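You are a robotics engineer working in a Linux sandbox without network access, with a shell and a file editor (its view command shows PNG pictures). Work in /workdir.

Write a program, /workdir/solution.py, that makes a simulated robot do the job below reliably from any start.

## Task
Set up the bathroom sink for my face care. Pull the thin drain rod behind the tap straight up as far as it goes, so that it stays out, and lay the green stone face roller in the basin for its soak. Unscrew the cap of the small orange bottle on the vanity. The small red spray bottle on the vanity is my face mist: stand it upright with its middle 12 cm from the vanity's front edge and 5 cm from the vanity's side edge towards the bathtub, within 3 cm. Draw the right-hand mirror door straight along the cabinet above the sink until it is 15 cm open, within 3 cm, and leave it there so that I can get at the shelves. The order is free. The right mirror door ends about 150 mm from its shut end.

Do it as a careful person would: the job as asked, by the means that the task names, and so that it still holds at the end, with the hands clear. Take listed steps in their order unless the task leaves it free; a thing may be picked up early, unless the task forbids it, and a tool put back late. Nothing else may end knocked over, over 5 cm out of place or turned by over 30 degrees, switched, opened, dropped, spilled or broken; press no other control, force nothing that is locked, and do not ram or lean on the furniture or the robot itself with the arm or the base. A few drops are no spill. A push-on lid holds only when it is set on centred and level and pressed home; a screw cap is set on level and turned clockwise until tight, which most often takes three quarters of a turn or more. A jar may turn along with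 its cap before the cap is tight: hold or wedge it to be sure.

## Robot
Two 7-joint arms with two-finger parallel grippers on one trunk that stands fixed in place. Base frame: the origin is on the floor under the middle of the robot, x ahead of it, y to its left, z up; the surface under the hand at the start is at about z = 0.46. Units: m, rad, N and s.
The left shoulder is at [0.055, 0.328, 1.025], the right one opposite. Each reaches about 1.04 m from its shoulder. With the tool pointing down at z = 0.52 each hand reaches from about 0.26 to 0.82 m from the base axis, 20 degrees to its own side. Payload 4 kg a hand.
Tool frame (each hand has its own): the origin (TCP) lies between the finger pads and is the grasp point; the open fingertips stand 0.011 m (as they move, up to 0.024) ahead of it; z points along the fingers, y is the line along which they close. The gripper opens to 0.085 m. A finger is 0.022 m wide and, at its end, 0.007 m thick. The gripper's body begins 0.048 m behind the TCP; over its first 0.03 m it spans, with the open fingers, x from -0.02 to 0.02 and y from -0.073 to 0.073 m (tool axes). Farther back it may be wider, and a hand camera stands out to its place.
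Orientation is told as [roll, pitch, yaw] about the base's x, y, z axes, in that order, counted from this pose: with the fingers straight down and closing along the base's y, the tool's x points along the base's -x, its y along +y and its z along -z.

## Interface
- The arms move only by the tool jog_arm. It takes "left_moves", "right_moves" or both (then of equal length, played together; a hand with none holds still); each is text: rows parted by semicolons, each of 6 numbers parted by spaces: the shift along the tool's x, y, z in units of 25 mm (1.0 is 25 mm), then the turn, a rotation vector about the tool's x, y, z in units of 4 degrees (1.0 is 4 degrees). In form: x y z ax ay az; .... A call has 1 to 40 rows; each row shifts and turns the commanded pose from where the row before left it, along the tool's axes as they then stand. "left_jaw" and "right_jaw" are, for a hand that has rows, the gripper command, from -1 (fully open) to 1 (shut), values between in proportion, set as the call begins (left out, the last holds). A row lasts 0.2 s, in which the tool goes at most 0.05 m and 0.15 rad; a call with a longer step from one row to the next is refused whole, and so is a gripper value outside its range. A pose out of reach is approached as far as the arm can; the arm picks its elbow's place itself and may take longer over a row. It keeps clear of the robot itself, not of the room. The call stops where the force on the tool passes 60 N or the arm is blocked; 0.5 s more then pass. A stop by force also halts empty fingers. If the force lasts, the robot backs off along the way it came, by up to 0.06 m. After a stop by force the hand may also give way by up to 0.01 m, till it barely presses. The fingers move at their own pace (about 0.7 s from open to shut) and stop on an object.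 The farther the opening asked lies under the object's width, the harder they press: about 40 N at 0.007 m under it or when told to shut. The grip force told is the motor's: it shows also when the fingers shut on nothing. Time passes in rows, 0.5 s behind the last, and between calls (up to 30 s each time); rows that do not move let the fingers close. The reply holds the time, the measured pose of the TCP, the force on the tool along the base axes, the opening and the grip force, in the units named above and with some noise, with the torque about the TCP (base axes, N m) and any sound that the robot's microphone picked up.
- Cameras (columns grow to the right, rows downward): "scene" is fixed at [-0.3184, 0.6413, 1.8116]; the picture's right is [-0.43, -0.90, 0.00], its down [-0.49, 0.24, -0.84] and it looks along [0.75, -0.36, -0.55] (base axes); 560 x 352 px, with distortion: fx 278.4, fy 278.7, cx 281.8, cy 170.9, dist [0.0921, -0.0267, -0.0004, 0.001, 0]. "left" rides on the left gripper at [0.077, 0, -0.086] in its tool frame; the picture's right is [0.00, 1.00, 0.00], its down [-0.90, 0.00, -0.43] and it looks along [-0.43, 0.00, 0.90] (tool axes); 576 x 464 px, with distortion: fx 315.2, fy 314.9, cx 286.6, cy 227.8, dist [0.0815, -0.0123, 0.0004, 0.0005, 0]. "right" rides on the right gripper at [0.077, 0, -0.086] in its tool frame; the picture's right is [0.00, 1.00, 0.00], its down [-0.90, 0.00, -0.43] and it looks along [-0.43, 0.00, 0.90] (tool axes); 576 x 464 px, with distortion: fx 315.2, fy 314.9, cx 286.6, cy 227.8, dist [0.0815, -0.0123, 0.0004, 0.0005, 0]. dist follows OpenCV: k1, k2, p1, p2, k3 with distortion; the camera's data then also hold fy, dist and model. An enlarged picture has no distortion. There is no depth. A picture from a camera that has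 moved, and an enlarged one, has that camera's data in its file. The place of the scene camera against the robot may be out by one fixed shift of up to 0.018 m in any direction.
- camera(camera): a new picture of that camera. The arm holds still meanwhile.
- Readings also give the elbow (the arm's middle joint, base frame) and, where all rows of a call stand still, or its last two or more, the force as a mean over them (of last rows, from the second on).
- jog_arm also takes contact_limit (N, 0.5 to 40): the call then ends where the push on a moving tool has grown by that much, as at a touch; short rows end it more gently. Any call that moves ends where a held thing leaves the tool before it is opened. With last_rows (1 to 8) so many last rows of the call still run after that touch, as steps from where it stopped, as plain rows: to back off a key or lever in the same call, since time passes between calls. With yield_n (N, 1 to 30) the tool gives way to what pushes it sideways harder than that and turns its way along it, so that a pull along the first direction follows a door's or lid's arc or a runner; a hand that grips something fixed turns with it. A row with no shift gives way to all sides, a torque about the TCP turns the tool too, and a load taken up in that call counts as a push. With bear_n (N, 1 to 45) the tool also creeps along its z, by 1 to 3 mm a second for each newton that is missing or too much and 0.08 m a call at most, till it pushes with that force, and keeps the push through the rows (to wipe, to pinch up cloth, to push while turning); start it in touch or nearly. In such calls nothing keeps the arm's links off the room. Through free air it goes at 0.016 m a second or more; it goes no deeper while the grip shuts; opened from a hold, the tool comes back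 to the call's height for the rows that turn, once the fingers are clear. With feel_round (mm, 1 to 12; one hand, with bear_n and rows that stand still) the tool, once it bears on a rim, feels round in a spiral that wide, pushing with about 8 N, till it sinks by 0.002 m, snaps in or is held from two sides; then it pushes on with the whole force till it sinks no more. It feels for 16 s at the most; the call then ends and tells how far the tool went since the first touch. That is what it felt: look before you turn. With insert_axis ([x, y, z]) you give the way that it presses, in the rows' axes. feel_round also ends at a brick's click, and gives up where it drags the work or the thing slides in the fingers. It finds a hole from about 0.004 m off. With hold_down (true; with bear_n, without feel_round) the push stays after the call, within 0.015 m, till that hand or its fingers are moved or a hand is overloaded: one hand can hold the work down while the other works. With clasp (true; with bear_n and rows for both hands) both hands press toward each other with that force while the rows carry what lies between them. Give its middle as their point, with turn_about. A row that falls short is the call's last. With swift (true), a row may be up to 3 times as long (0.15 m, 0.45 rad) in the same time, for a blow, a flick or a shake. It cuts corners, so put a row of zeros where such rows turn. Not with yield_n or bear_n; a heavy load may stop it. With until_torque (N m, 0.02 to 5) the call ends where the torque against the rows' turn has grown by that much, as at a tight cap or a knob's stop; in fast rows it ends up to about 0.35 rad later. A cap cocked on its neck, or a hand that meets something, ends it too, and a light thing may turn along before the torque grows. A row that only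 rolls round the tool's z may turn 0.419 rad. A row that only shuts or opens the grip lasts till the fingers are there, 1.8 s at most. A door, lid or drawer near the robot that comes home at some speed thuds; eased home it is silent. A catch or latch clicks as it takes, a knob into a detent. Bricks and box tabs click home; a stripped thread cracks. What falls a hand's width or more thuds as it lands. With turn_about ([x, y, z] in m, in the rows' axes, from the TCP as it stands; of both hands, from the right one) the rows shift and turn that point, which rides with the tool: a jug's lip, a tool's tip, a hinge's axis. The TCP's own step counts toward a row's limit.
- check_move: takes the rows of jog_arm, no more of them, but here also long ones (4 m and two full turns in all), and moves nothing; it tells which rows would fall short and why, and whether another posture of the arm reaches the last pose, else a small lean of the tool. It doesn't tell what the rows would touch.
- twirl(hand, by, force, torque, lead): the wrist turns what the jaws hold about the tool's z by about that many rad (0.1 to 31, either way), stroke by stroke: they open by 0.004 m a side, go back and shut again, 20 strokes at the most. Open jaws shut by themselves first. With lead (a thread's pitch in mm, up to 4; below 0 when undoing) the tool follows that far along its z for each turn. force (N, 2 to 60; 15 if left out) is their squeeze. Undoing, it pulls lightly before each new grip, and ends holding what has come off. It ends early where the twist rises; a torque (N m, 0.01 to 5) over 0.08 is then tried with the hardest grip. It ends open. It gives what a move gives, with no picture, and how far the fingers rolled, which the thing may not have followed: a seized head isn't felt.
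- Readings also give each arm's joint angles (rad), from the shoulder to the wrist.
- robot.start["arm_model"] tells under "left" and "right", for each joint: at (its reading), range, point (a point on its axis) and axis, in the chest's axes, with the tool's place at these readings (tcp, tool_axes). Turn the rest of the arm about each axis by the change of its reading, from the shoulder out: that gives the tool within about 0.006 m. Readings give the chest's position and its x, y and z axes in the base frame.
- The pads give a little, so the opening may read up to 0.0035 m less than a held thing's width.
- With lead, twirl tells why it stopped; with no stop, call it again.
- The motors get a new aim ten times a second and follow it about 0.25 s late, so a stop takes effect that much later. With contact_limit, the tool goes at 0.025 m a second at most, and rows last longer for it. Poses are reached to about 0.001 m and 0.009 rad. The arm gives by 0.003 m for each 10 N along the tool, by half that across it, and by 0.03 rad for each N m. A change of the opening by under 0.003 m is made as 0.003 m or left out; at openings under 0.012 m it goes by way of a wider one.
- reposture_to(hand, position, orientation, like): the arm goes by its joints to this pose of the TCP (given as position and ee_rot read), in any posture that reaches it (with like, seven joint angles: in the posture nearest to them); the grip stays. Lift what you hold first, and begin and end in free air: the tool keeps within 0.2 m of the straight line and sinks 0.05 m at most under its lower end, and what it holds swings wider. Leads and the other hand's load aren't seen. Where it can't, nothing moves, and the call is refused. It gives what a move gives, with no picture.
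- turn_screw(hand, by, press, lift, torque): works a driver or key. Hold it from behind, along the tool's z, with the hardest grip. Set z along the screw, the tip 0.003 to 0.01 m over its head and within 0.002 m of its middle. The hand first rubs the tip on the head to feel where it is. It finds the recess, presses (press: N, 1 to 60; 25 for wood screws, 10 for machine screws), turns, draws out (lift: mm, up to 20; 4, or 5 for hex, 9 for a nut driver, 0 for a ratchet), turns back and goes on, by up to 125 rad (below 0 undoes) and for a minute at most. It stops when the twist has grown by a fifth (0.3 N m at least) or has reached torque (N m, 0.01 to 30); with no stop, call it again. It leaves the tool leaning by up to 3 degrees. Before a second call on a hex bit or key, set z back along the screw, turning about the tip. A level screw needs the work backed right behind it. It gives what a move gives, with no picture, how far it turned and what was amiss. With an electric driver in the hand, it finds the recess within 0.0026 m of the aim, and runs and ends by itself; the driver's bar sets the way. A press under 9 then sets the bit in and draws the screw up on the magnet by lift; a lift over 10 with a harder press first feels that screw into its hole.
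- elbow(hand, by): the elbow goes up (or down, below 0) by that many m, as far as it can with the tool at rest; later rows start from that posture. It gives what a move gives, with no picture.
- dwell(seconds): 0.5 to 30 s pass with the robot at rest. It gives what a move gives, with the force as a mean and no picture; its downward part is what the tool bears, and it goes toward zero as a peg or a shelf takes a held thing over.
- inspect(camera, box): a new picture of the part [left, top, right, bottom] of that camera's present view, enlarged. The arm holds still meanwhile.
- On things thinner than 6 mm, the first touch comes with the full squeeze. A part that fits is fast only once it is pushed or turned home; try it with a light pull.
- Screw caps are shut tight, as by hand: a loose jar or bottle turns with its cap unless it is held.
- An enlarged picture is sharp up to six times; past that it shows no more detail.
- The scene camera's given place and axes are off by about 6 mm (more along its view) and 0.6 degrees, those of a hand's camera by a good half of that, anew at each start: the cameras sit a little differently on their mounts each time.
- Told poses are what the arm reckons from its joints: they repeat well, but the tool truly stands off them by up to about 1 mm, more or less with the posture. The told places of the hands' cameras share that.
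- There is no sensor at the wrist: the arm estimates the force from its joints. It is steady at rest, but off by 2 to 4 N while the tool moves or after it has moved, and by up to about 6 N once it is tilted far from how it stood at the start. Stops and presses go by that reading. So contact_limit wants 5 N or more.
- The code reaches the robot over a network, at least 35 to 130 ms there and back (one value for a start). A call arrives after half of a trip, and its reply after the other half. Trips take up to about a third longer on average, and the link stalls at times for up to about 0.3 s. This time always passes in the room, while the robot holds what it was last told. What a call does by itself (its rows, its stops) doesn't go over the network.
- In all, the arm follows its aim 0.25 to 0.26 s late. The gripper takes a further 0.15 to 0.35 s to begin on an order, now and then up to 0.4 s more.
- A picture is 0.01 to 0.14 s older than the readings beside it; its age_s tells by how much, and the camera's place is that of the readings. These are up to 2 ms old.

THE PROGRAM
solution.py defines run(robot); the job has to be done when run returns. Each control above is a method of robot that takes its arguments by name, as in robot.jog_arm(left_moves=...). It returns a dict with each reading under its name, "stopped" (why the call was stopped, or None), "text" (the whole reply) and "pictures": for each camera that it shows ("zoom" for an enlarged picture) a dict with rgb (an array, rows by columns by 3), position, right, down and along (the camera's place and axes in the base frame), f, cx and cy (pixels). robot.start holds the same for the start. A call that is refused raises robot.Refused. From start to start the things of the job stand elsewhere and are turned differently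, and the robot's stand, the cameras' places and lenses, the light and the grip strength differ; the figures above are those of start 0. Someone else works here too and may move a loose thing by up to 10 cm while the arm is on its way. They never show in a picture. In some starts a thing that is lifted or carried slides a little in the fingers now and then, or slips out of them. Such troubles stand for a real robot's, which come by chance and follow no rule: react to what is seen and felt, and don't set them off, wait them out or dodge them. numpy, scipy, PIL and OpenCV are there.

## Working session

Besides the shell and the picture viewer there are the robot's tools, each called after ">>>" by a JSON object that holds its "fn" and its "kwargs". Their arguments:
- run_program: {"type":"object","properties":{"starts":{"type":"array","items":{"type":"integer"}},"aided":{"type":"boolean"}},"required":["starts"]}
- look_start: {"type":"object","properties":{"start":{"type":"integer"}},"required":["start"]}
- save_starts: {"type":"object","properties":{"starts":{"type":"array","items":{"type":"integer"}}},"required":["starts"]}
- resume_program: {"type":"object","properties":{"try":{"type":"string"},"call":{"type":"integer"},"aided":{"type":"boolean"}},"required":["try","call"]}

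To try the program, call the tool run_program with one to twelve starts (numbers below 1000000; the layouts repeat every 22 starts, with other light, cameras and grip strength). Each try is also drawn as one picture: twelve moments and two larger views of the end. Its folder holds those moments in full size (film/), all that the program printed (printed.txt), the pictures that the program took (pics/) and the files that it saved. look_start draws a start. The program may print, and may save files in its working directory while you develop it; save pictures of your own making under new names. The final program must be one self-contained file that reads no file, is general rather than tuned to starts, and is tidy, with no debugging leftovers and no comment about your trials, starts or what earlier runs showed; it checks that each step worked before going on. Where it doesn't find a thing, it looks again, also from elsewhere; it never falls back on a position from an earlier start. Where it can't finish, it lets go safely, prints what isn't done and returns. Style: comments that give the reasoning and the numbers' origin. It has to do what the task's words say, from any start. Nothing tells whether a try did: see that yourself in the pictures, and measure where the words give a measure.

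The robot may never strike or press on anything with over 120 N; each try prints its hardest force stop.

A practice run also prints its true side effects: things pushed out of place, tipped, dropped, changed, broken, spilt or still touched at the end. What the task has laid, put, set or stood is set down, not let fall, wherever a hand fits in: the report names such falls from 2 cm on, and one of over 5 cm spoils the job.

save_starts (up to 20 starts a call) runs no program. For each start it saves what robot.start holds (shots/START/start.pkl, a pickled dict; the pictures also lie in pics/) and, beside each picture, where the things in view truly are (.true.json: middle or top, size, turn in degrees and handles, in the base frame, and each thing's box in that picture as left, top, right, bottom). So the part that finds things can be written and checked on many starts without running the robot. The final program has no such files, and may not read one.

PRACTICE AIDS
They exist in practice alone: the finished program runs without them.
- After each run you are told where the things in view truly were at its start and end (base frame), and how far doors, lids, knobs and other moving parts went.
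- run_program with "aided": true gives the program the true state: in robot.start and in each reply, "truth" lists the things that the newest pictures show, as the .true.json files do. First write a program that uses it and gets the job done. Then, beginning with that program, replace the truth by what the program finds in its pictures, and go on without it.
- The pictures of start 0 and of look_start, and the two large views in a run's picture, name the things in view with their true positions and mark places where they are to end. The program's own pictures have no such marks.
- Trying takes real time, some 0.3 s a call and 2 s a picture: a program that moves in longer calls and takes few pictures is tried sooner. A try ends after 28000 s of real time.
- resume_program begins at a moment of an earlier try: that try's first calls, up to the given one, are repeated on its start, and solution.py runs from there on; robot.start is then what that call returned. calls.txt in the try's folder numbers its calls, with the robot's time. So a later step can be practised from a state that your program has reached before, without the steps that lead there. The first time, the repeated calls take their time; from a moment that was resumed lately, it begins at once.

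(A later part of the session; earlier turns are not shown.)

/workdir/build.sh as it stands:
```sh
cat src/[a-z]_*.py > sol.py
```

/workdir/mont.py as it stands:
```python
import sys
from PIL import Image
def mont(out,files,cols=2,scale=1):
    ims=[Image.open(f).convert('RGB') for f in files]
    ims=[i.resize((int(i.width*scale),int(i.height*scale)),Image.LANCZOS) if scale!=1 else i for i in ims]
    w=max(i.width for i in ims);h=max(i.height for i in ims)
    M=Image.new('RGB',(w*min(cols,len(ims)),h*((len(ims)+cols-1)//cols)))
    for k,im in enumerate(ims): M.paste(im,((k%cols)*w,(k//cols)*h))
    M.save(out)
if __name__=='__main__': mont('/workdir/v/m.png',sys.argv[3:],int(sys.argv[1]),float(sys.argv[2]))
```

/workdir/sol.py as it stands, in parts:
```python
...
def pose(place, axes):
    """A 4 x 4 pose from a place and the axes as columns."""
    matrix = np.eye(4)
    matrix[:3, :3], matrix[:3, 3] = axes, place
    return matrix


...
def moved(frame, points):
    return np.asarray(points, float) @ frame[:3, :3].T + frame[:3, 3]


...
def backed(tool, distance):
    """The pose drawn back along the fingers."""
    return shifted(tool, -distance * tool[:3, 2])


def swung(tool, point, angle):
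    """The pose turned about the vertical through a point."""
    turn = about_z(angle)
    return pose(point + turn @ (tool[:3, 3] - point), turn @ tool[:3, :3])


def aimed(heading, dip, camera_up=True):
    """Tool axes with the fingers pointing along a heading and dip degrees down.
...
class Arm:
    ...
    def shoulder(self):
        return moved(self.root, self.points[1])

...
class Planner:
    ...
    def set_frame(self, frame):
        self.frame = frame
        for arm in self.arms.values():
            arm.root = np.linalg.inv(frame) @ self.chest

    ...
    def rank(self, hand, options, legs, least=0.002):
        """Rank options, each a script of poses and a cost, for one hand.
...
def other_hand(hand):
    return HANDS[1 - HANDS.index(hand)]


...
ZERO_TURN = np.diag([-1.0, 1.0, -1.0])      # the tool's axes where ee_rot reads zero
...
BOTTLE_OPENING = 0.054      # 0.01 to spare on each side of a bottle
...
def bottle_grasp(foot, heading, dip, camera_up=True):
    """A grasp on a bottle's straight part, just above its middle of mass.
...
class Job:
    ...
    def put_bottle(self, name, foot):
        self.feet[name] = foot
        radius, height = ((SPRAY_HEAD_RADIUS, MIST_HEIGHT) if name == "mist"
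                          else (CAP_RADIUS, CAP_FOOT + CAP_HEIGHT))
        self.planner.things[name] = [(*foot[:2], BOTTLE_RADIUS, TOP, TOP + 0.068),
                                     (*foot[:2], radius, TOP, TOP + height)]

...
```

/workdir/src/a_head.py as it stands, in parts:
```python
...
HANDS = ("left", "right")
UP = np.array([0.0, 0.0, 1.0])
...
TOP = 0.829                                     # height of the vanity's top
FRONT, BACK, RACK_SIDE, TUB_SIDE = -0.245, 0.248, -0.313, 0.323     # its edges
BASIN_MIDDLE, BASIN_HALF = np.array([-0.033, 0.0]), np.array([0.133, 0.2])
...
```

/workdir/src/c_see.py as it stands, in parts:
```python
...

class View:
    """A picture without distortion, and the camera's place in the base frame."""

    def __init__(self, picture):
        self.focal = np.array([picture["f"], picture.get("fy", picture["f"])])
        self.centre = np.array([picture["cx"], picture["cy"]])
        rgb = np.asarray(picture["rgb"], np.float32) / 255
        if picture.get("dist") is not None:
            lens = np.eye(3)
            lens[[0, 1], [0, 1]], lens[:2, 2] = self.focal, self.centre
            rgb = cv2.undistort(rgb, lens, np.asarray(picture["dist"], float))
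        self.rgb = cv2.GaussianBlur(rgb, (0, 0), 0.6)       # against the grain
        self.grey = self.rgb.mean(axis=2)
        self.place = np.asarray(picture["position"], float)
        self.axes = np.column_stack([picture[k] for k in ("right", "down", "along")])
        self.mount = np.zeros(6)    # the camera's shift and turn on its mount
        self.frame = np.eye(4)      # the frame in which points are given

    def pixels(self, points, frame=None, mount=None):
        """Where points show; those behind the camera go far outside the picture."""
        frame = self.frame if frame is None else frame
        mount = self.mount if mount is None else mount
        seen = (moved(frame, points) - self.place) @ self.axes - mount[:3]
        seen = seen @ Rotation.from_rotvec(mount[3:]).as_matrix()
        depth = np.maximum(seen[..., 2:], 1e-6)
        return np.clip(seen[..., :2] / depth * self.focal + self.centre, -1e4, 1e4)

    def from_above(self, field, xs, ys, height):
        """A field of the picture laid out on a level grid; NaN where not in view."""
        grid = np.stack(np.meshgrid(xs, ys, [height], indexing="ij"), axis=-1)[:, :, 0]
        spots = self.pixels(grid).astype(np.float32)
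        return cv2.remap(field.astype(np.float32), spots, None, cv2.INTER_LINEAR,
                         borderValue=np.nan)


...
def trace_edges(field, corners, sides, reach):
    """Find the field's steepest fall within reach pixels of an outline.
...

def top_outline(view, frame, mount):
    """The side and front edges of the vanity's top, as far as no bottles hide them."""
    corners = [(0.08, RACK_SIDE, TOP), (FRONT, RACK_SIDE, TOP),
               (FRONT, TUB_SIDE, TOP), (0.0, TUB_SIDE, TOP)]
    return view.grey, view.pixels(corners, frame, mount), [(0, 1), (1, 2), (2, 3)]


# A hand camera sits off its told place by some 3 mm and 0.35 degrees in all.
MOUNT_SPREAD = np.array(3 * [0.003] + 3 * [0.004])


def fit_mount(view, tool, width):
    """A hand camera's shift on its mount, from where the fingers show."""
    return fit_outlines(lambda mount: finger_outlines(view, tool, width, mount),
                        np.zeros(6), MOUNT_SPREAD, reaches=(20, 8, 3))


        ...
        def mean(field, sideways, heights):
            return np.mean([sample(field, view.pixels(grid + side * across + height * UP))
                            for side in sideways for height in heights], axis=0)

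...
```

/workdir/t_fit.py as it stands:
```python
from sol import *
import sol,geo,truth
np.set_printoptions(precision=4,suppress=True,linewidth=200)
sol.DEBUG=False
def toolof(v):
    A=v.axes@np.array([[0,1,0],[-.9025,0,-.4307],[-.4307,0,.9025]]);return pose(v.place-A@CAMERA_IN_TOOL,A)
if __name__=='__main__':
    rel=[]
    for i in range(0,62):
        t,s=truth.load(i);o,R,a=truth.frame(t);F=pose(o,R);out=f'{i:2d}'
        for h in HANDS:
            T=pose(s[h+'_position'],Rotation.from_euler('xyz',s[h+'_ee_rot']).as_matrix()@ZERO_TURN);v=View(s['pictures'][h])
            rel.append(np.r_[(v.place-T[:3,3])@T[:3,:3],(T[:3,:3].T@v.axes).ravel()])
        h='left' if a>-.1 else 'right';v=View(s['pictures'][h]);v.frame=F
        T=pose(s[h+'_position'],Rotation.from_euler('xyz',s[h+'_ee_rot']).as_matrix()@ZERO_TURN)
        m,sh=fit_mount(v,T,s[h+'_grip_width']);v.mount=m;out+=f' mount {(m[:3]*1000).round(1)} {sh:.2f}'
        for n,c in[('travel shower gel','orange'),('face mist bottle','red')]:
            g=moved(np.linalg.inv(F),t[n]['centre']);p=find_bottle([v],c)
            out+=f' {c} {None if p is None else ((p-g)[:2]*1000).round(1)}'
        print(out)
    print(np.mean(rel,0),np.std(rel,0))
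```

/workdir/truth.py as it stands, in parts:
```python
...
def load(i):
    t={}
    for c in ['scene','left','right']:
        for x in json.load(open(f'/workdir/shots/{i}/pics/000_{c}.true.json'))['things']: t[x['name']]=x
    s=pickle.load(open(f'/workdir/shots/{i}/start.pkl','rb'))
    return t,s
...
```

View /workdir/v/m.png

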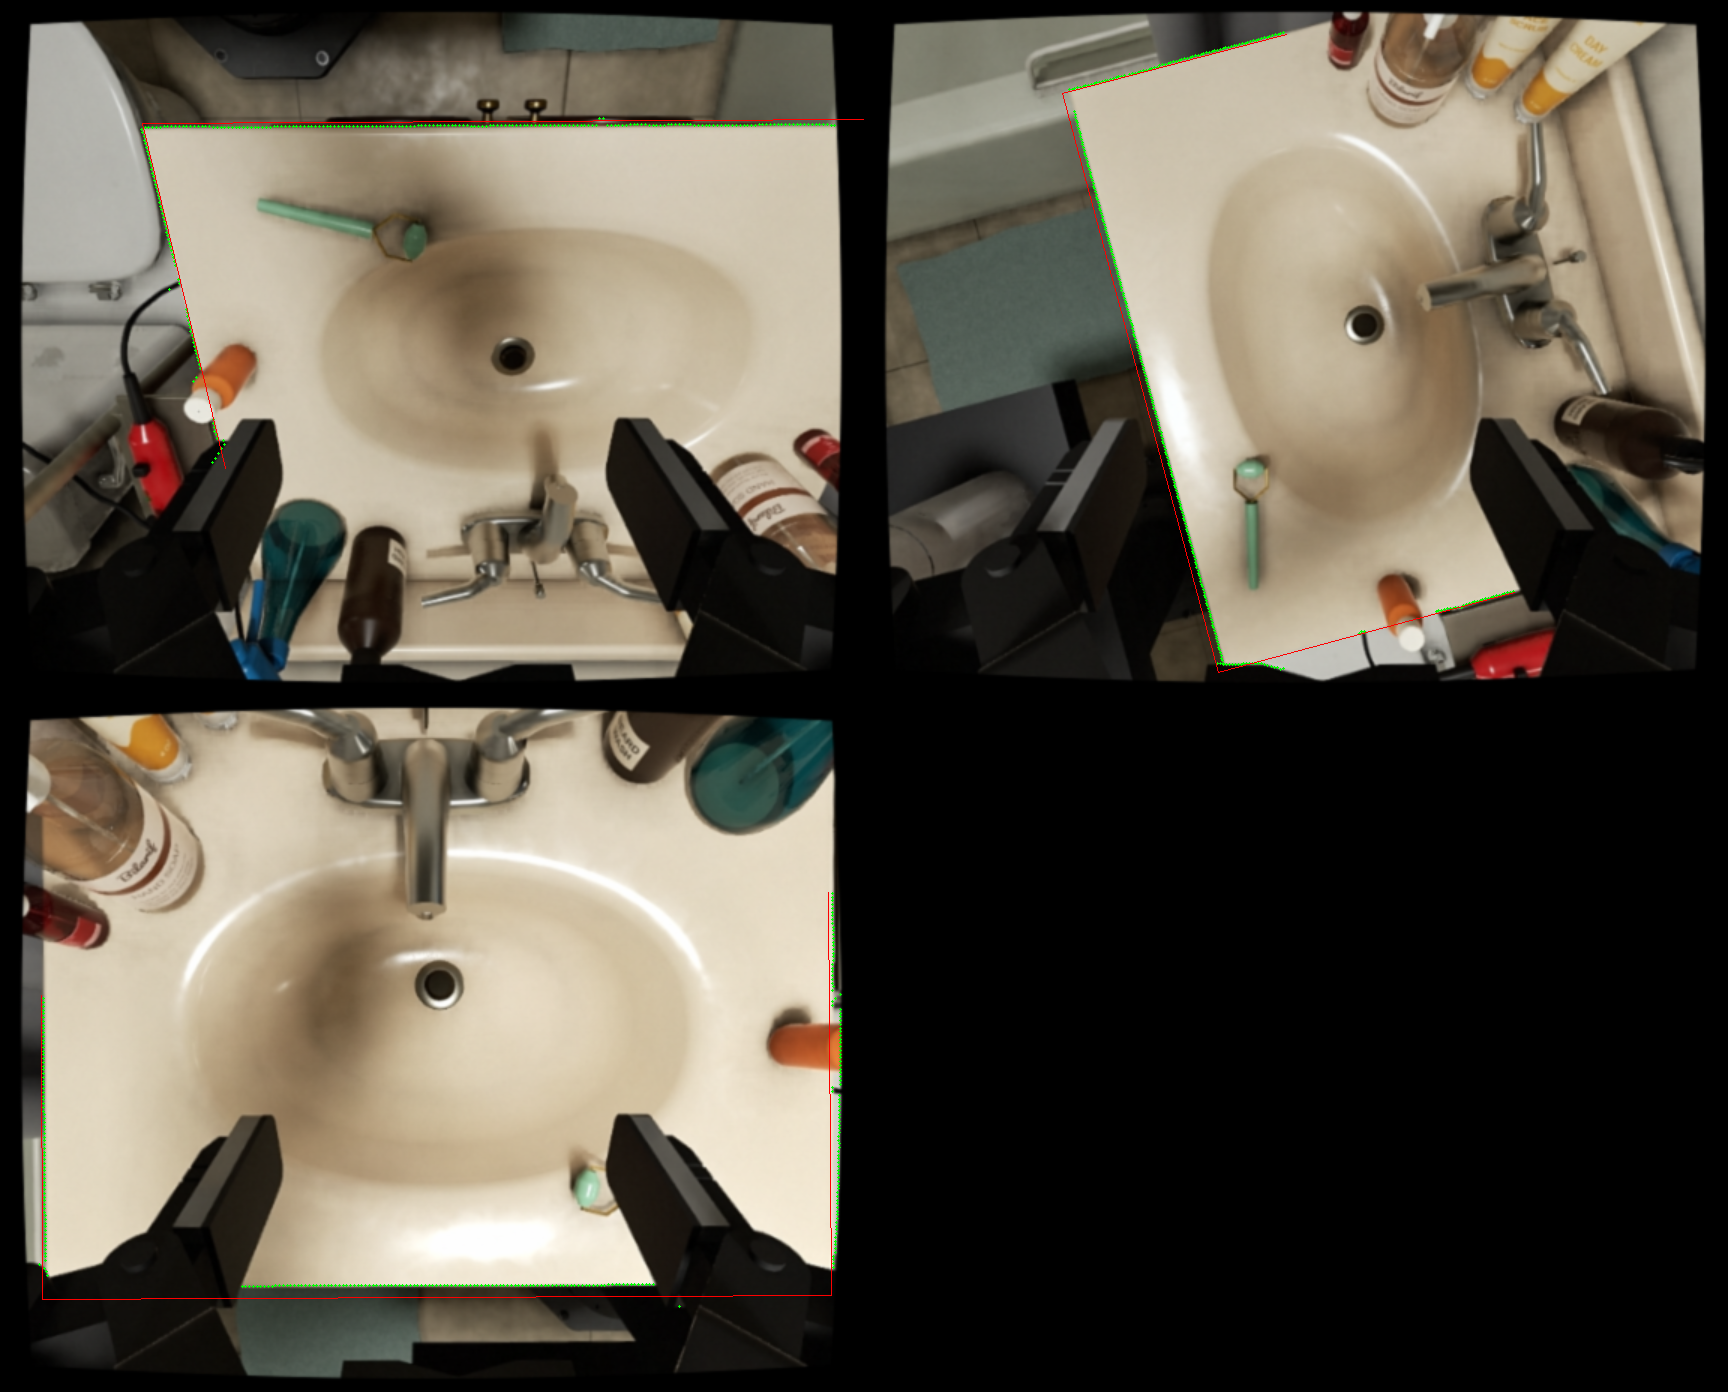

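```bash
cd /workdir && python - <<'EOF'
import re
p='src/c_see.py';s=open(p).read()
old=s[s.index('class View:'):s.index('    def from_above')]
new='''class View:
    """A picture with its lens and the camera's place in the base frame."""

    def __init__(self, picture):
        self.focal = np.array([picture["f"], picture.get("fy", picture["f"])])
        self.centre = np.array([picture["cx"], picture["cy"]])
        self.dist = np.zeros(5) if picture.get("dist") is None else np.array(picture["dist"])
        rgb = np.asarray(picture["rgb"], np.float32) / 255
        self.rgb = cv2.GaussianBlur(rgb, (0, 0), 0.7)       # against the grain
        self.grey = self.rgb.mean(axis=2)
        self.place = np.asarray(picture["position"], float)
        self.axes = np.column_stack([picture[k] for k in ("right", "down", "along")])
        self.mount = np.zeros(6)    # the camera's shift and turn on its mount
        self.frame = np.eye(4)      # the frame in which points are given

    def pixels(self, points, frame=None, mount=None):
        """Where points show; those behind the camera go far outside the picture."""
        frame = self.frame if frame is None else frame
        mount = self.mount if mount is None else mount
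        seen = (moved(frame, points) - self.place) @ self.axes - mount[:3]
        seen = seen @ Rotation.from_rotvec(mount[3:]).as_matrix()
        flat = np.clip(seen[..., :2] / np.maximum(seen[..., 2:], 1e-6), -30, 30)
        k1, k2, p1, p2, k3 = self.dist
        # The lens's polynomial holds only as far as the picture's corners.
        square = np.minimum((flat ** 2).sum(axis=-1, keepdims=True), 1.5)
        scale = 1 + square * (k1 + square * (k2 + square * k3)) + 2 * flat @ [[p2], [p1]]
        return (flat * scale + square * [p2, p1]) * self.focal + self.centre

'''
s=s.replace(old,new)
old=s[s.index('def top_outline'):s.index('# A hand camera sits off')]
new='''def top_outline(view, frame, mount):
    """The side and front edges of the vanity's top, as far as no bottles hide them."""
    corners = np.array([(0.08, RACK_SIDE, TOP), (FRONT, RACK_SIDE, TOP),
                        (FRONT, TUB_SIDE, TOP), (0.0, TUB_SIDE, TOP)])
    # In short pieces, since the lens bends straight edges.
    points = np.vstack([np.linspace(a, b, 16, endpoint=False) for a, b in zip(corners, corners[1:])])
    return view.grey, view.pixels(points, frame, mount), [(k, k + 1) for k in range(47)]


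'''
s=s.replace(old,new)
open(p,'w').write(s)
EOF
sh build.sh; cat > t_edges.py <<'EOF'
from t_fit import *
import glob
res={0:[],1:[],2:[]}
def back(v,px,F,m):
    K=np.array([[v.focal[0],0,v.centre[0]],[0,v.focal[1],v.centre[1]],[0,0,1]])
    xy=cv2.undistortPoints(px[:,None].astype(float),K,v.dist)[:,0]
    d=np.c_[xy,np.ones(len(xy))]@Rotation.from_rotvec(m[3:]).as_matrix().T@v.axes.T;c=v.place+v.axes@m[:3]
    return moved(np.linalg.inv(F),c+d*((TOP-c[2])/d[:,2])[:,None]),moved(np.linalg.inv(F),c)
for i in range(62):
    t,s=truth.load(i);o,R,a=truth.frame(t);F=pose(o,R)
    for h in HANDS:
        v=View(s['pictures'][h]);T=pose(s[h+'_position'],Rotation.from_euler('xyz',s[h+'_ee_rot']).as_matrix()@ZERO_TURN)
        m,sh=fit_mount(v,T,s[h+'_grip_width'])
        if sh<.75:m=np.zeros(6)
        fld,px,sides=top_outline(v,F,m)
        (ii,j,tt,n,pl),cnt=trace_edges(fld,px,sides,10)
        if len(pl)<30:continue
        P,c=back(v,pl,F,m)
        for k,ax in [(0,1),(1,0),(2,1)]:
            q=P[ii//16==k,ax]
            if len(q)>40:
                md=np.median(q)
                if np.mean(abs(q-md)<.002)>.6:res[k].append((i,md,sh,*c[:2]))
for k in res:
    r=np.array(res[k]);print(k,len(r))
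    if len(r):
        print(' all',np.median(r[:,1]),r[:,1].std(),' good',np.median(r[r[:,2]>.75,1]),(r[:,2]>.75).sum())
        for cx in np.unique(r[:,3:].round(2),axis=0): 
            q=r[(r[:,3:].round(2)==cx).all(1),1];print('    cam',cx,len(q),np.median(q).round(4),q.std().round(4))
print([ (k,v) for k,v in t.items() if 'mist' in k or 'van' in k or 'plac' in k])
EOF
python t_edges.py; cat shots/0/pics/000_scene.true.json | head -c 3000
```

```text
0 36
 all -0.31486771953844195 0.0022468436409522827  good -0.3148520671839833 33
    cam [-0.35 -0.1 ] 1 -0.3135 0.0
    cam [-0.35 -0.09] 3 -0.3149 0.0006
    cam [-0.3 -0.1] 10 -0.3151 0.001
    cam [-0.3  -0.09] 3 -0.3143 0.0005
    cam [-0.3   0.19] 2 -0.3091 0.0019
    cam [-0.3  0.2] 3 -0.319 0.0026
    cam [-0.29 -0.1 ] 2 -0.3153 0.0006
    cam [-0.25 -0.15] 1 -0.3196 0.0
    cam [-0.25 -0.1 ] 7 -0.3145 0.0008
    cam [-0.25 -0.09] 1 -0.315 0.0
    cam [-0.21 -0.43] 2 -0.318 0.0009
    cam [-0.21 -0.42] 1 -0.3169 0.0
1 62
 all -0.24285828773456097 0.0035339109895339686  good -0.242730596531899 53
    cam [-0.77 -0.18] 2 -0.2481 0.0006
    cam [-0.35 -0.1 ] 1 -0.2462 0.0
    cam [-0.35 -0.09] 3 -0.2456 0.0008
    cam [-0.34 -0.1 ] 1 -0.2479 0.0
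    cam [-0.3 -0.1] 10 -0.2423 0.0018
    cam [-0.3  -0.09] 3 -0.2438 0.0018
    cam [-0.3   0.14] 3 -0.246 0.0024
    cam [-0.3   0.18] 1 -0.2573 0.0
    cam [-0.3   0.19] 4 -0.2434 0.0011
    cam [-0.3  0.2] 3 -0.2427 0.0009
    cam [-0.3   0.29] 8 -0.2426 0.0056
    cam [-0.3  0.3] 1 -0.2421 0.0
    cam [-0.29 -0.1 ] 2 -0.2417 0.0
    cam [-0.29  0.19] 1 -0.2449 0.0
    cam [-0.29  0.29] 3 -0.2435 0.0005
    cam [-0.25 -0.15] 1 -0.2424 0.0
    cam [-0.25 -0.1 ] 7 -0.2408 0.0011
    cam [-0.25 -0.09] 1 -0.2399 0.0
    cam [-0.21 -0.43] 2 -0.2399 0.0002
    cam [-0.21 -0.42] 1 -0.2399 0.0
    cam [-0.21  0.46] 4 -0.2425 0.0013
2 25
 all 0.32262288424422425 0.002180160508773432  good 0.32279391886136133 19
    cam [-0.3   0.14] 1 0.3186 0.0
    cam [-0.3   0.19] 4 0.3222 0.0018
    cam [-0.3  0.2] 3 0.32 0.0009
    cam [-0.3   0.29] 7 0.323 0.001
    cam [-0.3  0.3] 1 0.3208 0.0
    cam [-0.29  0.19] 1 0.3236 0.0
    cam [-0.29  0.29] 3 0.3231 0.0007
    cam [-0.21  0.46] 5 0.3237 0.003
[('face mist bottle', {'name': 'face mist bottle', 'centre': [0.646, 0.715, 0.87], 'size': [0.035, 0.033, 0.082], 'yaw': -70.0, 'tilt': 0, 'foot_top_z': [0.829, 0.911]}), ('vanity far corner', {'name': 'vanity far corner', 'top': [0.47, 0.705, 0.829], 'size': [0.18, 0.08], 'yaw': 0.0})]
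{"time_s": 0.0, "things": [{"name": "pop-up drain rod", "centre": [0.746, 0.445, 0.879], "handles": [[0.746, 0.445, 0.885]], "moves": "slides", "axis": [0.0, 0.0, 1.0], "now": -0.0, "shut_open": [0.0, 0.02]}, {"name": "jade face roller", "centre": [0.375, 0.263, 0.838], "size": [0.134, 0.034, 0.018], "yaw": 77.0, "tilt": 0, "foot_top_z": [0.829, 0.847], "box": [272, 255, 303, 265]}, {"name": "bathroom sink", "top": [0.545, 0.432, 0.706], "size": [0.1, 0.14], "yaw": 0.0}, {"name": "right mirror door", "centre": [0.707, 0.369, 1.505], "handles": [[0.7, 0.495, 1.447]], "moves": "slides", "axis": [0.0, 1.0, 0.0], "now": 0.0, "shut_open": [0.0, 0.27], "box": [167, 24, 266, 134]}, {"name": "travel shower gel", "centre": [0.5, 0.155, 0.869], "size": [0.034, 0.034, 0.081], "yaw": 23.0, "tilt": 0, "foot_top_z": [0.829, 0.91], "box": [292, 222, 300, 235]}, {"name": "face mist bottle", "centre": [0.596, 0.715, 0.87], "size": [0.035, 0.033, 0.082], "yaw": -70.0, "tilt": 0, "foot_top_z": [0.829, 0.911], "box": [161, 246, 173, 264]}, {"name": "vanity far corner", "top": [0.42, 0.705, 0.829], "size": [0.18, 0.08], "yaw": 0.0}, {"name": "hair dryer switch", "centre": [0.627, -0.343, 1.021], "handles": [[0.626, -0.343, 1.023]], "moves": "slides", "axis": [-0.94, 0.15, -0.29], "now": 0.0, "shut_open": [0.0, 0.018]}, {"name": "travel shower gel cap", "centre": [0.5, 0.155, 0.907], "size": [0.023, 0.023, 0.015], "yaw": 23.0, "tilt": 0, "foot_top_z": [0.9, 0.915], "box": [294, 218, 299, 223]}, {"name": "hand sanitizer bottle", "centre": [0.649, -0.352, 1.283], "size": [0.062, 0.062, 0.136], "yaw": -80.0, "tilt": 0, "foot_top_z": [1.215, 1.351], "box": [370, 99, 384, 129]}, {"name": "air freshener can", "centre": [0.626, -0.268, 1.305], "size": [0.05, 0.05, 0.181], "yaw": -89.0, "tilt": 0, "foot_top_z":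 [1.215, 1.396], "box": [358, 94, 375, 134]}, {"name": "hair dryer", "centre": [0.638, -0.386, 1.005], "size": [0.18, 0.173, 0.085], "yaw": -90.0, "tilt": 2, "foot_top_z": [0.958, 1.051], "box": [356, 150, 383, 159]}, {"name": "body lotion bottle", "centre": [0.647, -0.441, 1.293], "size": [0.062, 0.062, 0.156], "yaw": -80.0, "tilt": 0, "foot_top_z": [1.215, 1.371], "box": [381, 92, 400, 126]}, {"name": "mousse can", "centre": [0.627, -0.201, 1.3], "size": [0.05, 0.05, 0.171], "yaw": -101.0, "tilt": 0, "foot_top_z": [1.215, 1.386], "box": [347, 98, 363, 136]}, {"name": "foot balm tube", "centre": [0.624, -0.539, 1.282], "size": [0.056, 0.037, 0.118], "yaw": -77.0, "tilt": 0, "foot_top_z": [1.222, 1.341], "box": [402, 97, 416, 122]}, {"name": "hand sanitizer pump", "centre": [0.642, -0.354, 1.378], "handles": [[0.649, -0.352, 1.386]], "moves": "slides", "axis": [0.0, 0.0, -1.0], "now": -0.0, "shut_open": [0.0, 0.014], "box": [378, 92, 389, 100]}]}
```

```bash
cd /workdir && sed -i 's/FRONT, BACK, RACK_SIDE, TUB_SIDE = -0.245, 0.248, -0.313, 0.323 /FRONT, BACK, RACK_SIDE, TUB_SIDE = -0.24, 0.248, -0.315, 0.323  /' src/a_head.py && sh build.sh
cat > t_cap.py <<'EOF'
from sol import *
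import sol,truth,sys,time
np.set_printoptions(precision=3,suppress=True,linewidth=200)
class R: pass
def job(i):
    t,s=truth.load(i);o,Rm,a=truth.frame(t);F=pose(o,Rm);r=R();r.start=s;s.setdefault('stopped',None)
    J=Job(r);J.planner.set_frame(F);Fi=np.linalg.inv(F)
    J.near=min(HANDS,key=lambda h:np.hypot(*J.planner.arms[h].shoulder[:2]))
    for n,k in[('mist','face mist bottle'),('gel','travel shower gel')]:J.put_bottle(n,np.r_[moved(Fi,t[k]['centre'])[:2],TOP])
    y=np.radians(t['jade face roller']['yaw'])-a
    J.true_roller=(np.r_[moved(Fi,t['jade face roller']['centre'])[:2],TOP],np.array([np.cos(y),np.sin(y),0]))
    return J
def plans(J,foot,sweep=90):
    P=J.planner;J.put_bottle('gel',foot);out=[]
    for holder in HANDS:
        tw=other_hand(holder)
        if np.linalg.norm(foot+.41*UP-P.arms[tw].shoulder)>.73: continue
        keys=list(product(range(-180,180,15),(8,15,22),(True,False)))
        opts=[]
        for h,d,c in keys:
            g=bottle_grasp(foot,h,d,c);opts.append(([backed(g,.07),g],0))
        ch=P.rank(holder,opts,[(BOTTLE_OPENING,)]);seen=set();saved=P.stands[holder]
        for c in ch:
            if c.option in seen: continue
            seen.add(c.option)
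            if len(seen)>8:break
            P.stands[holder]=(c.last,.034);o2=[];rolls=list(range(-180,180,15))
            for r in rolls:
                g=pose(foot+.098*UP,aimed(r,90));e=swung(g,foot,np.radians(sweep))
                o2.append(([backed(g,.06),g,e],0))
            c2=P.rank(tw,o2,2*[(.036,('gel',))],least=.004)
            if c2: out.append((round(c.cost+c2[0].cost,2),holder,keys[c.option],round(c.cost,2),sorted({rolls[x.option] for x in c2})))
        P.stands[holder]=saved
    return sorted(out)
if __name__=='__main__':
    for i in map(int,sys.argv[1:]):
        J=job(i);t0=time.time();f=J.feet['gel'];o=plans(J,f);print(i,J.near,f,round(time.time()-t0,1))
        for x in o[:4]:print('     ',x)
        if not o:
            for f in [(-.2,-.2),(-.2,-.12),(-.205,0),(-.2,.12)]:
                o=plans(J,np.r_[f,TOP]);print('   at',f,o[:2])
EOF
nproc; for g in "0 2 3 8 11 13" "16 17 19 20 21" "1 5 6" "4 14 7 9"; do python t_cap.py $g > "/tmp/cap_${g// /_}.txt" 2>&1 & done; wait; cat /tmp/cap_*.txt
```

```text
2
0 left [-0.045 -0.277  0.829] 23.4
      (np.float64(2.12), 'left', (-90, 15, False), np.float64(1.07), [-180, -165, -150, -135, -120, -105, -90, -75, -60, -45, -30, -15, 0, 15, 30, 45, 60, 75, 90, 105, 120, 135, 150, 165])
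      (np.float64(2.35), 'left', (-90, 15, True), np.float64(1.28), [-180, -165, -150, -135, -120, -105, -90, -75, -60, -45, -30, -15, 0, 15, 30, 45, 60, 75, 90, 105, 120, 135, 150, 165])
      (np.float64(2.36), 'right', (0, 15, True), np.float64(1.96), [-180, -165, -150, -135, -120, -105, -90, -75, -60, -45, -30, -15, 0, 15, 30, 45, 60, 75, 90, 105, 120, 135, 150, 165])
      (np.float64(2.37), 'left', (-75, 15, True), np.float64(1.32), [-180, -165, -150, -135, -120, -105, -90, -75, -60, -45, -30, -15, 0, 15, 30, 45, 60, 75, 90, 105, 120, 135, 150, 165])
2 left [-0.082 -0.272  0.829] 28.0
      (np.float64(1.59), 'left', (-90, 15, True), np.float64(1.36), [-180, -165, -150, -135, -120, -105, -90, -75, -60, -45, -30, -15, 0, 15, 30, 45, 60, 75, 90, 105, 120, 135, 150, 165])
      (np.float64(1.69), 'left', (-75, 15, True), np.float64(1.45), [-180, -165, -150, -135, -120, -105, -90, -75, -60, -45, -30, -15, 0, 15, 30, 45, 60, 75, 90, 105, 120, 135, 150, 165])
      (np.float64(1.87), 'right', (0, 15, True), np.float64(1.47), [-180, -165, -150, -135, -120, -105, -90, -75, -60, -45, -30, -15, 0, 15, 30, 45, 60, 75, 90, 105, 120, 135, 150, 165])
      (np.float64(1.95), 'left', (-105, 22, False), np.float64(1.06), [-180, -165, -150, -135, -120, -105, -90, -75, -60, -45, -30, -15, 0, 15, 30, 45, 60, 75, 90, 105, 120, 135, 150, 165])
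3 left [-0.095 -0.272  0.829] 31.4
      (np.float64(1.81), 'right', (15, 15, True), np.float64(1.44), [-180, -165, -150, -135, -120, -105, -90, -75, -60, -45, -30, -15, 0, 15, 30, 45, 60, 75, 90, 105, 120, 135, 150, 165])
      (np.float64(1.86), 'right', (0, 15, True), np.float64(1.46), [-180, -165, -150, -135, -120, -105, -90, -75, -60, -45, -30, -15, 0, 15, 30, 45, 60, 75, 90, 105, 120, 135, 150, 165])
      (np.float64(2.28), 'right', (0, 22, True), np.float64(1.26), [-60, -45, -30, 120, 135, 150])
      (np.float64(2.31), 'right', (30, 15, True), np.float64(1.98), [-180, -165, -150, -135, -120, -105, -90, -75, -60, -45, -30, -15, 0, 15, 30, 45, 60, 75, 90, 105, 120, 135, 150, 165])
8 left [-0.106 -0.269  0.829] 14.7
      (np.float64(1.83), 'right', (15, 15, True), np.float64(1.44), [-180, -165, -150, -135, -120, -105, -90, -75, -60, -45, -30, -15, 0, 15, 30, 45, 60, 75, 90, 105, 120, 135, 150, 165])
      (np.float64(1.87), 'right', (0, 15, True), np.float64(1.46), [-180, -165, -150, -135, -120, -105, -90, -75, -60, -45, -30, -15, 0, 15, 30, 45, 60, 75, 90, 105, 120, 135, 150, 165])
      (np.float64(2.07), 'left', (60, 15, True), np.float64(0.97), [-180, -165, -150, -135, -120, -105, -90, -75, -60, -45, -30, -15, 0, 15, 30, 45, 60, 75, 90, 105, 120, 135, 150, 165])
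      (np.float64(2.28), 'left', (-75, 15, True), np.float64(1.32), [-180, -165, -150, -135, -120, -105, -90, -75, -60, -45, -30, -15, 0, 15, 30, 45, 60, 75, 90, 105, 120, 135, 150, 165])
11 left [-0.032 -0.292  0.829] 0.2
   at (-0.2, -0.2) [(np.float64(1.47), 'right', (90, 15, True), np.float64(1.17), [-180, -165, -150, -135, -120, -105, -90, -75, -60, -45, -30, -15, 0, 15, 30, 45, 60, 75, 90, 105, 120, 135, 150, 165]), (np.float64(1.51), 'right', (105, 15, True), np.float64(1.24), [-180, -165, -150, -135, -120, -105, -90, -75, -60, -45, -30, -15, 0, 15, 30, 45, 60, 75, 90, 105, 120, 135, 150, 165])]
   at (-0.2, -0.12) [(np.float64(1.49), 'right', (90, 15, True), np.float64(1.19), [-180, -165, -150, -135, -120, -105, -90, -75, -60, -45, -30, -15, 0, 15, 30, 45, 60, 75, 90, 105, 120, 135, 150, 165]), (np.float64(1.54), 'right', (45, 15, False), np.float64(1.31), [-180, -165, -150, -135, -120, -105, -90, -75, -60, -45, -30, -15, 0, 15, 30, 45, 60, 75, 90, 105, 120, 135, 150, 165])]
   at (-0.205, 0) [(np.float64(1.53), 'right', (60, 15, False), np.float64(1.26), [-180, -165, -150, -135, -120, -105, -90, -75, -60, -45, -30, -15, 0, 15, 30, 45, 60, 75, 90, 105, 120, 135, 150, 165]), (np.float64(1.54), 'right', (45, 15, False), np.float64(1.29), [-180, -165, -150, -135, -120, -105, -90, -75, -60, -45, -30, -15, 0, 15, 30, 45, 60, 75, 90, 105, 120, 135, 150, 165])]
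   at (-0.2, 0.12) [(np.float64(1.53), 'right', (75, 15, True), np.float64(1.21), [-180, -165, -150, -135, -120, -105, -90, -75, -60, -45, -30, -15, 0, 15, 30, 45, 60, 75, 90, 105, 120, 135, 150, 165]), (np.float64(1.63), 'right', (45, 8, False), np.float64(1.33), [-180, -165, -150, -135, -120, -105, -90, -75, -60, -45, -30, -15, 0, 15, 30, 45, 60, 75, 90, 105, 120, 135, 150, 165])]
13 left [-0.221 -0.298  0.829] 9.2
      (np.float64(1.45), 'right', (105, 15, False), np.float64(1.13), [-180, -165, -150, -135, -120, -105, -90, -75, -60, -45, -30, -15, 0, 15, 30, 45, 60, 75, 90, 105, 120, 135, 150, 165])
      (np.float64(1.51), 'right', (105, 8, False), np.float64(1.2), [-180, -165, -150, -135, -120, -105, -90, -75, -60, -45, -30, -15, 0, 15, 30, 45, 60, 90, 105, 120, 135, 150, 165])
      (np.float64(1.64), 'right', (105, 8, True), np.float64(1.33), [-180, -165, -150, -135, -120, -105, -90, -75, -60, -45, -30, -15, 0, 15, 30, 45, 60, 90, 105, 120, 135, 150, 165])
      (np.float64(1.75), 'left', (-105, 15, True), np.float64(1.39), [-180, -165, -150, -135, -120, -105, -90, -75, -60, -45, -30, -15, 0, 15, 30, 45, 60, 75, 90, 105, 120, 135, 150, 165])
16 left [-0.11  -0.228  0.829] 15.5
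      (np.float64(1.45), 'right', (75, 15, False), np.float64(1.21), [-180, -165, -150, -135, -120, -105, -90, -75, -60, -45, -30, -15, 0, 15, 30, 45, 60, 75, 90, 105, 120, 135, 150, 165])
      (np.float64(1.77), 'right', (30, 15, True), np.float64(1.45), [-180, -165, -150, -135, -120, -105, -90, -75, -60, -45, -30, -15, 0, 15, 30, 45, 60, 75, 90, 105, 120, 135, 150, 165])
      (np.float64(1.77), 'right', (75, 15, True), np.float64(1.46), [-180, -165, -150, -135, -120, -105, -90, -75, -60, -45, -30, -15, 0, 15, 30, 45, 60, 75, 90, 105, 120, 135, 150, 165])
      (np.float64(2.04), 'right', (75, 22, False), np.float64(1.18), [-180, -165, -150, -135, -120, -105, -90, -75, -60, -45, -30, -15, 0, 15, 30, 45, 60, 75, 90, 105, 120, 135, 150, 165])
17 left [-0.06  -0.296  0.829] 13.9
      (np.float64(3.1), 'right', (-30, 15, True), np.float64(2.6), [-180, -165, -150, -135, -120, -105, -90, -75, -60, -45, -30, -15, 0, 15, 30, 45, 60, 75, 90, 105, 120, 135, 150, 165])
      (np.float64(3.13), 'left', (-75, 15, True), np.float64(1.32), [-180, -165, -150, -135, -120, -105, -90, -75, -60, -45, -30, -15, 0, 15, 30, 45, 60, 75, 90, 105, 120, 135, 150, 165])
      (np.float64(3.24), 'left', (-90, 15, True), np.float64(1.43), [-180, -165, -150, -135, -120, -105, -90, -75, -60, -45, -30, -15, 0, 15, 30, 45, 60, 75, 90, 105, 120, 135, 150, 165])
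      (np.float64(3.63), 'left', (-75, 22, True), np.float64(1.23), [-135, -120, -105, 45, 60, 75])
19 left [-0.082 -0.235  0.829] 12.4
      (np.float64(1.6), 'right', (45, 15, True), np.float64(1.27), [-180, -165, -150, -135, -120, -105, -90, -75, -60, -45, -30, -15, 0, 15, 30, 45, 60, 75, 90, 105, 120, 135, 150, 165])
      (np.float64(1.62), 'right', (30, 15, True), np.float64(1.23), [-180, -165, -150, -135, -120, -105, -90, -75, -60, -45, -30, -15, 0, 15, 30, 45, 60, 75, 105, 120, 135, 150, 165])
      (np.float64(1.72), 'right', (0, 15, True), np.float64(1.29), [-180, -165, -150, -135, -120, -105, -90, -75, -60, -45, -30, -15, 0, 15, 30, 45, 60, 75, 105, 120, 135, 150, 165])
      (np.float64(2.04), 'right', (60, 22, False), np.float64(1.14), [-180, -165, -150, -135, -120, -105, -90, -75, -60, -45, -30, -15, 0, 15, 30, 45, 60, 75, 90, 105, 120, 135, 150, 165])
20 left [-0.078 -0.272  0.829] 15.0
      (np.float64(1.83), 'right', (30, 15, True), np.float64(1.51), [-180, -165, -150, -135, -120, -105, -90, -75, -60, -45, -30, -15, 0, 15, 30, 45, 60, 75, 90, 105, 120, 135, 150, 165])
      (np.float64(2.26), 'right', (30, 22, True), np.float64(1.26), [-180, -30, -15, 0, 150, 165])
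      (np.float64(2.41), 'right', (15, 15, True), np.float64(2.02), [-180, -165, -150, -135, -120, -105, -90, -75, -60, -45, -30, -15, 0, 15, 30, 45, 60, 75, 90, 105, 120, 135, 150, 165])
      (np.float64(2.42), 'right', (15, 22, True), np.float64(1.44), [-45, -30, -15, 135, 150, 165])
21 left [-0.116 -0.303  0.829] 25.2
      (np.float64(1.77), 'left', (-90, 15, True), np.float64(1.35), [-180, -165, -150, -135, -120, -105, -90, -75, -60, -45, -30, -15, 0, 15, 30, 45, 60, 75, 90, 105, 120, 135, 150, 165])
      (np.float64(1.82), 'left', (45, 15, False), np.float64(1.4), [-180, -165, -150, -105, -90, -75, -60, -45, -30, -15, 0, 15, 30, 45, 60, 75, 90, 105, 120, 135, 150, 165])
      (np.float64(2.38), 'left', (30, 22, False), np.float64(1.36), [-180, -165, -150, -135, -120, -105, -90, -75, -60, -45, -30, -15, 0, 15, 30, 45, 60, 75, 90, 105, 120, 135, 150, 165])
      (np.float64(2.41), 'right', (15, 22, True), np.float64(1.44), [-45, -30, -15, 135, 150, 165])
1 left [-0.049 -0.262  0.829] 0.0
   at (-0.2, -0.2) []
   at (-0.2, -0.12) [(np.float64(1.48), 'right', (-45, 8, False), np.float64(1.17), [-180, -165, -150, -135, -120, -105, -90, -75, -60, -45, -30, -15, 0, 15, 30, 45, 60, 75, 90, 105, 120, 135, 150, 165]), (np.float64(1.52), 'right', (-30, 15, False), np.float64(1.2), [-180, -165, -150, -135, -120, -105, -90, -75, -60, -45, -30, -15, 0, 15, 30, 45, 60, 75, 90, 105, 120, 135, 150, 165])]
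   at (-0.205, 0) [(np.float64(1.42), 'right', (-45, 8, False), np.float64(1.14), [-180, -165, -150, -135, -120, -105, -90, -75, -60, -45, -30, -15, 0, 15, 30, 75, 120, 135, 150, 165]), (np.float64(1.42), 'right', (-45, 15, False), np.float64(1.14), [-180, -165, -150, -135, -120, -105, -90, -75, -60, -45, -30, -15, 0, 15, 30, 45, 75, 105, 120, 135, 150, 165])]
   at (-0.2, 0.12) [(np.float64(1.4), 'right', (-30, 15, False), np.float64(1.15), [-180, -165, -150, -135, -120, -105, -90, -75, -60, -45, -30, -15, 0, 15, 30, 45, 60, 75, 90, 105, 120, 135, 150, 165]), (np.float64(1.41), 'right', (-30, 8, False), np.float64(1.16), [-180, -165, -150, -135, -120, -105, -90, -75, -60, -45, -30, -15, 0, 15, 30, 45, 60, 75, 90, 105, 120, 135, 150, 165])]
5 left [-0.041 -0.29   0.829] 0.0
   at (-0.2, -0.2) [(np.float64(1.51), 'right', (-30, 15, False), np.float64(1.2), [-180, -165, -150, -135, -120, -105, -90, -75, -60, -45, -30, -15, 0, 15, 30, 45, 60, 75, 90, 105, 120, 135, 150, 165]), (np.float64(1.52), 'right', (60, 15, True), np.float64(1.21), [-180, -165, -150, -135, -120, -105, -90, -75, -60, -45, -30, -15, 0, 15, 30, 45, 60, 75, 90, 105, 120, 135, 150, 165])]
   at (-0.2, -0.12) [(np.float64(1.42), 'right', (-45, 15, False), np.float64(1.14), [-180, -165, -150, -135, -120, -105, -90, -75, -60, -45, -30, -15, 0, 15, 30, 45, 60, 75, 90, 105, 120, 135, 150, 165]), (np.float64(1.43), 'right', (-45, 8, False), np.float64(1.15), [-180, -165, -150, -135, -120, -105, -90, -75, -60, -45, -30, -15, 0, 15, 30, 45, 60, 75, 90, 105, 120, 135, 150, 165])]
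   at (-0.205, 0) [(np.float64(1.39), 'right', (-30, 15, False), np.float64(1.14), [-180, -165, -150, -135, -120, -105, -90, -75, -60, -45, -30, -15, 0, 15, 30, 45, 60, 75, 90, 105, 120, 135, 150, 165]), (np.float64(1.41), 'right', (-30, 8, False), np.float64(1.18), [-180, -165, -150, -135, -120, -105, -90, -75, -60, -45, -30, -15, 0, 15, 30, 45, 60, 75, 90, 105, 120, 135, 150, 165])]
   at (-0.2, 0.12) [(np.float64(1.3), 'right', (-15, 8, False), np.float64(1.18), [-180, -165, -150, -135, -120, -105, -90, -75, -60, -45, -30, -15, 0, 15, 30, 45, 60, 75, 90, 105, 120, 135, 150, 165]), (np.float64(1.32), 'right', (0, 15, False), np.float64(1.21), [-180, -165, -150, -135, -120, -105, -90, -75, -60, -45, -30, -15, 0, 15, 30, 45, 60, 75, 90, 105, 120, 135, 150, 165])]
6 left [-0.09  -0.234  0.829] 9.4
      (np.float64(1.45), 'right', (45, 15, True), np.float64(1.21), [-180, -165, -150, -135, -120, -105, -90, -75, -60, -45, -30, -15, 0, 15, 30, 45, 90, 105, 120, 135, 150, 165])
      (np.float64(1.5), 'right', (30, 15, True), np.float64(1.26), [-180, -165, -150, -135, -120, -105, -90, -75, -60, -45, -30, -15, 0, 15, 30, 45, 90, 105, 120, 135, 150, 165])
      (np.float64(2.03), 'right', (45, 22, True), np.float64(1.2), [-180, -165, -15, 0, 15, 165])
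      (np.float64(2.08), 'right', (30, 22, True), np.float64(1.24), [-180, -30, -15, 0, 150, 165])
4 right [-0.104 -0.243  0.829] 8.6
      (np.float64(1.34), 'left', (-45, 15, True), np.float64(1.25), [-180, -165, -150, -135, -120, -105, -90, -75, -60, -45, -30, -15, 0, 15, 30, 45, 60, 75, 90, 105, 120, 135, 150, 165])
      (np.float64(1.36), 'left', (-30, 15, True), np.float64(1.26), [-180, -165, -150, -135, -120, -105, -90, -75, -60, -45, -30, -15, 0, 15, 30, 45, 60, 75, 90, 105, 120, 135, 150, 165])
      (np.float64(1.92), 'left', (-45, 22, True), np.float64(1.24), [-105, -90, -75, 75, 90, 105])
      (np.float64(1.94), 'left', (-30, 22, True), np.float64(1.24), [-90, -75, -60, 90, 105, 120])
14 right [-0.042 -0.254  0.829] 0.0
   at (-0.2, -0.2) [(np.float64(1.89), 'left', (-60, 15, True), np.float64(1.64), [-180, -165, -150, -135, -120, -105, -90, -75, -60, -45, -30, -15, 0, 15, 30, 45, 60, 75, 90, 105, 120, 135, 150, 165]), (np.float64(2.62), 'left', (-60, 15, False), np.float64(2.34), [-180, -165, -150, -135, -120, -105, -90, -75, -60, -45, -30, -15, 0, 15, 30, 45, 60, 75, 90, 105, 120, 135, 150, 165])]
   at (-0.2, -0.12) [(np.float64(1.97), 'left', (-45, 8, True), np.float64(1.29), [-180, -165, -150, -135, -120, -105, -90, -75, -60, -45, -30, -15, 0, 15, 30, 45, 60, 75, 90, 105, 120, 135, 150, 165]), (np.float64(1.99), 'left', (-60, 15, True), np.float64(1.25), [-180, -165, -150, -135, -120, -105, -90, -75, -60, -45, -30, -15, 0, 15, 30, 45, 60, 75, 90, 105, 120, 135, 150, 165])]
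   at (-0.205, 0) [(np.float64(2.26), 'left', (-60, 15, False), np.float64(1.24), [-180, -165, -150, -135, -120, -105, -90, -75, -60, -45, -30, -15, 0, 15, 30, 45, 60, 75, 90, 105, 120, 135, 150, 165]), (np.float64(2.32), 'left', (-75, 15, True), np.float64(1.19), [-180, -165, -150, -135, -120, -105, -90, -75, -60, -45, -30, -15, 0, 15, 30, 45, 60, 75, 90, 105, 120, 135, 150, 165])]
   at (-0.2, 0.12) [(np.float64(1.47), 'left', (0, 15, False), np.float64(1.18), [-180, -165, -150, -135, -120, -105, -90, -75, -60, -45, -30, -15, 0, 15, 30, 45, 60, 75, 90, 105, 120, 135, 150, 165]), (np.float64(1.5), 'left', (0, 8, False), np.float64(1.2), [-180, -165, -150, -120, -105, -90, -75, -60, -45, -30, -15, 0, 15, 30, 45, 60, 75, 90, 105, 120, 135, 150, 165])]
7 left [-0.045 -0.301  0.829] 0.0
   at (-0.2, -0.2) []
   at (-0.2, -0.12) [(np.float64(1.48), 'right', (-45, 8, False), np.float64(1.17), [-180, -165, -150, -135, -120, -105, -90, -75, -60, -45, -30, -15, 0, 15, 30, 45, 60, 75, 90, 105, 120, 135, 150, 165]), (np.float64(1.52), 'right', (-30, 15, False), np.float64(1.2), [-180, -165, -150, -135, -120, -105, -90, -75, -60, -45, -30, -15, 0, 15, 30, 45, 60, 75, 90, 105, 120, 135, 150, 165])]
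   at (-0.205, 0) [(np.float64(1.42), 'right', (-45, 8, False), np.float64(1.14), [-180, -165, -150, -135, -120, -105, -90, -75, -60, -45, -30, -15, 0, 15, 30, 75, 120, 135, 150, 165]), (np.float64(1.42), 'right', (-45, 15, False), np.float64(1.14), [-180, -165, -150, -135, -120, -105, -90, -75, -60, -45, -30, -15, 0, 15, 30, 45, 75, 105, 120, 135, 150, 165])]
   at (-0.2, 0.12) [(np.float64(1.4), 'right', (-30, 15, False), np.float64(1.15), [-180, -165, -150, -135, -120, -105, -90, -75, -60, -45, -30, -15, 0, 15, 30, 45, 60, 75, 90, 105, 120, 135, 150, 165]), (np.float64(1.41), 'right', (-30, 8, False), np.float64(1.16), [-180, -165, -150, -135, -120, -105, -90, -75, -60, -45, -30, -15, 0, 15, 30, 45, 60, 75, 90, 105, 120, 135, 150, 165])]
9 left [-0.064 -0.269  0.829] 0.0
   at (-0.2, -0.2) [(np.float64(1.51), 'right', (-30, 15, False), np.float64(1.2), [-180, -165, -150, -135, -120, -105, -90, -75, -60, -45, -30, -15, 0, 15, 30, 45, 60, 75, 90, 105, 120, 135, 150, 165]), (np.float64(1.52), 'right', (60, 15, True), np.float64(1.21), [-180, -165, -150, -135, -120, -105, -90, -75, -60, -45, -30, -15, 0, 15, 30, 45, 60, 75, 90, 105, 120, 135, 150, 165])]
   at (-0.2, -0.12) [(np.float64(1.42), 'right', (-45, 15, False), np.float64(1.14), [-180, -165, -150, -135, -120, -105, -90, -75, -60, -45, -30, -15, 0, 15, 30, 45, 60, 75, 105, 120, 135, 150, 165]), (np.float64(1.43), 'right', (-45, 8, False), np.float64(1.15), [-180, -165, -150, -135, -120, -105, -90, -75, -60, -45, -30, -15, 0, 15, 30, 45, 60, 75, 90, 105, 120, 135, 150, 165])]
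   at (-0.205, 0) [(np.float64(1.39), 'right', (-30, 15, False), np.float64(1.14), [-180, -165, -150, -135, -120, -105, -90, -75, -60, -45, -30, -15, 0, 15, 30, 45, 60, 75, 90, 105, 120, 135, 150, 165]), (np.float64(1.41), 'right', (-30, 8, False), np.float64(1.18), [-180, -165, -150, -135, -120, -105, -90, -75, -60, -45, -30, -15, 0, 15, 30, 45, 60, 75, 90, 105, 120, 135, 150, 165])]
   at (-0.2, 0.12) [(np.float64(1.3), 'right', (-15, 8, False), np.float64(1.18), [-180, -165, -150, -135, -120, -105, -90, -75, -60, -45, -30, -15, 0, 15, 30, 45, 60, 75, 90, 105, 120, 135, 150, 165]), (np.float64(1.32), 'right', (0, 15, False), np.float64(1.21), [-180, -165, -150, -135, -120, -105, -90, -75, -60, -45, -30, -15, 0, 15, 30, 45, 60, 75, 90, 105, 120, 135, 150, 165])]
```

```bash
cd /workdir && ls runs/009_start3/pics/*.png && python mont.py 3 0.9 runs/010_start0/pics/0{60,66,71}_left.png $(ls runs/009_start3/pics/*.png | tail -6)
```

```text
runs/009_start3/pics/000_left.png
runs/009_start3/pics/000_right.png
runs/009_start3/pics/000_scene.png
runs/009_start3/pics/004_left.png
runs/009_start3/pics/008_left.png
runs/009_start3/pics/012_left.png
runs/009_start3/pics/013_zoom.png
runs/009_start3/pics/026_left.png
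runs/009_start3/pics/027_zoom.png
runs/009_start3/pics/030_left.png
runs/009_start3/pics/031_zoom.png
runs/009_start3/pics/034_left.png
runs/009_start3/pics/035_zoom.png
runs/009_start3/pics/041_left.png
```

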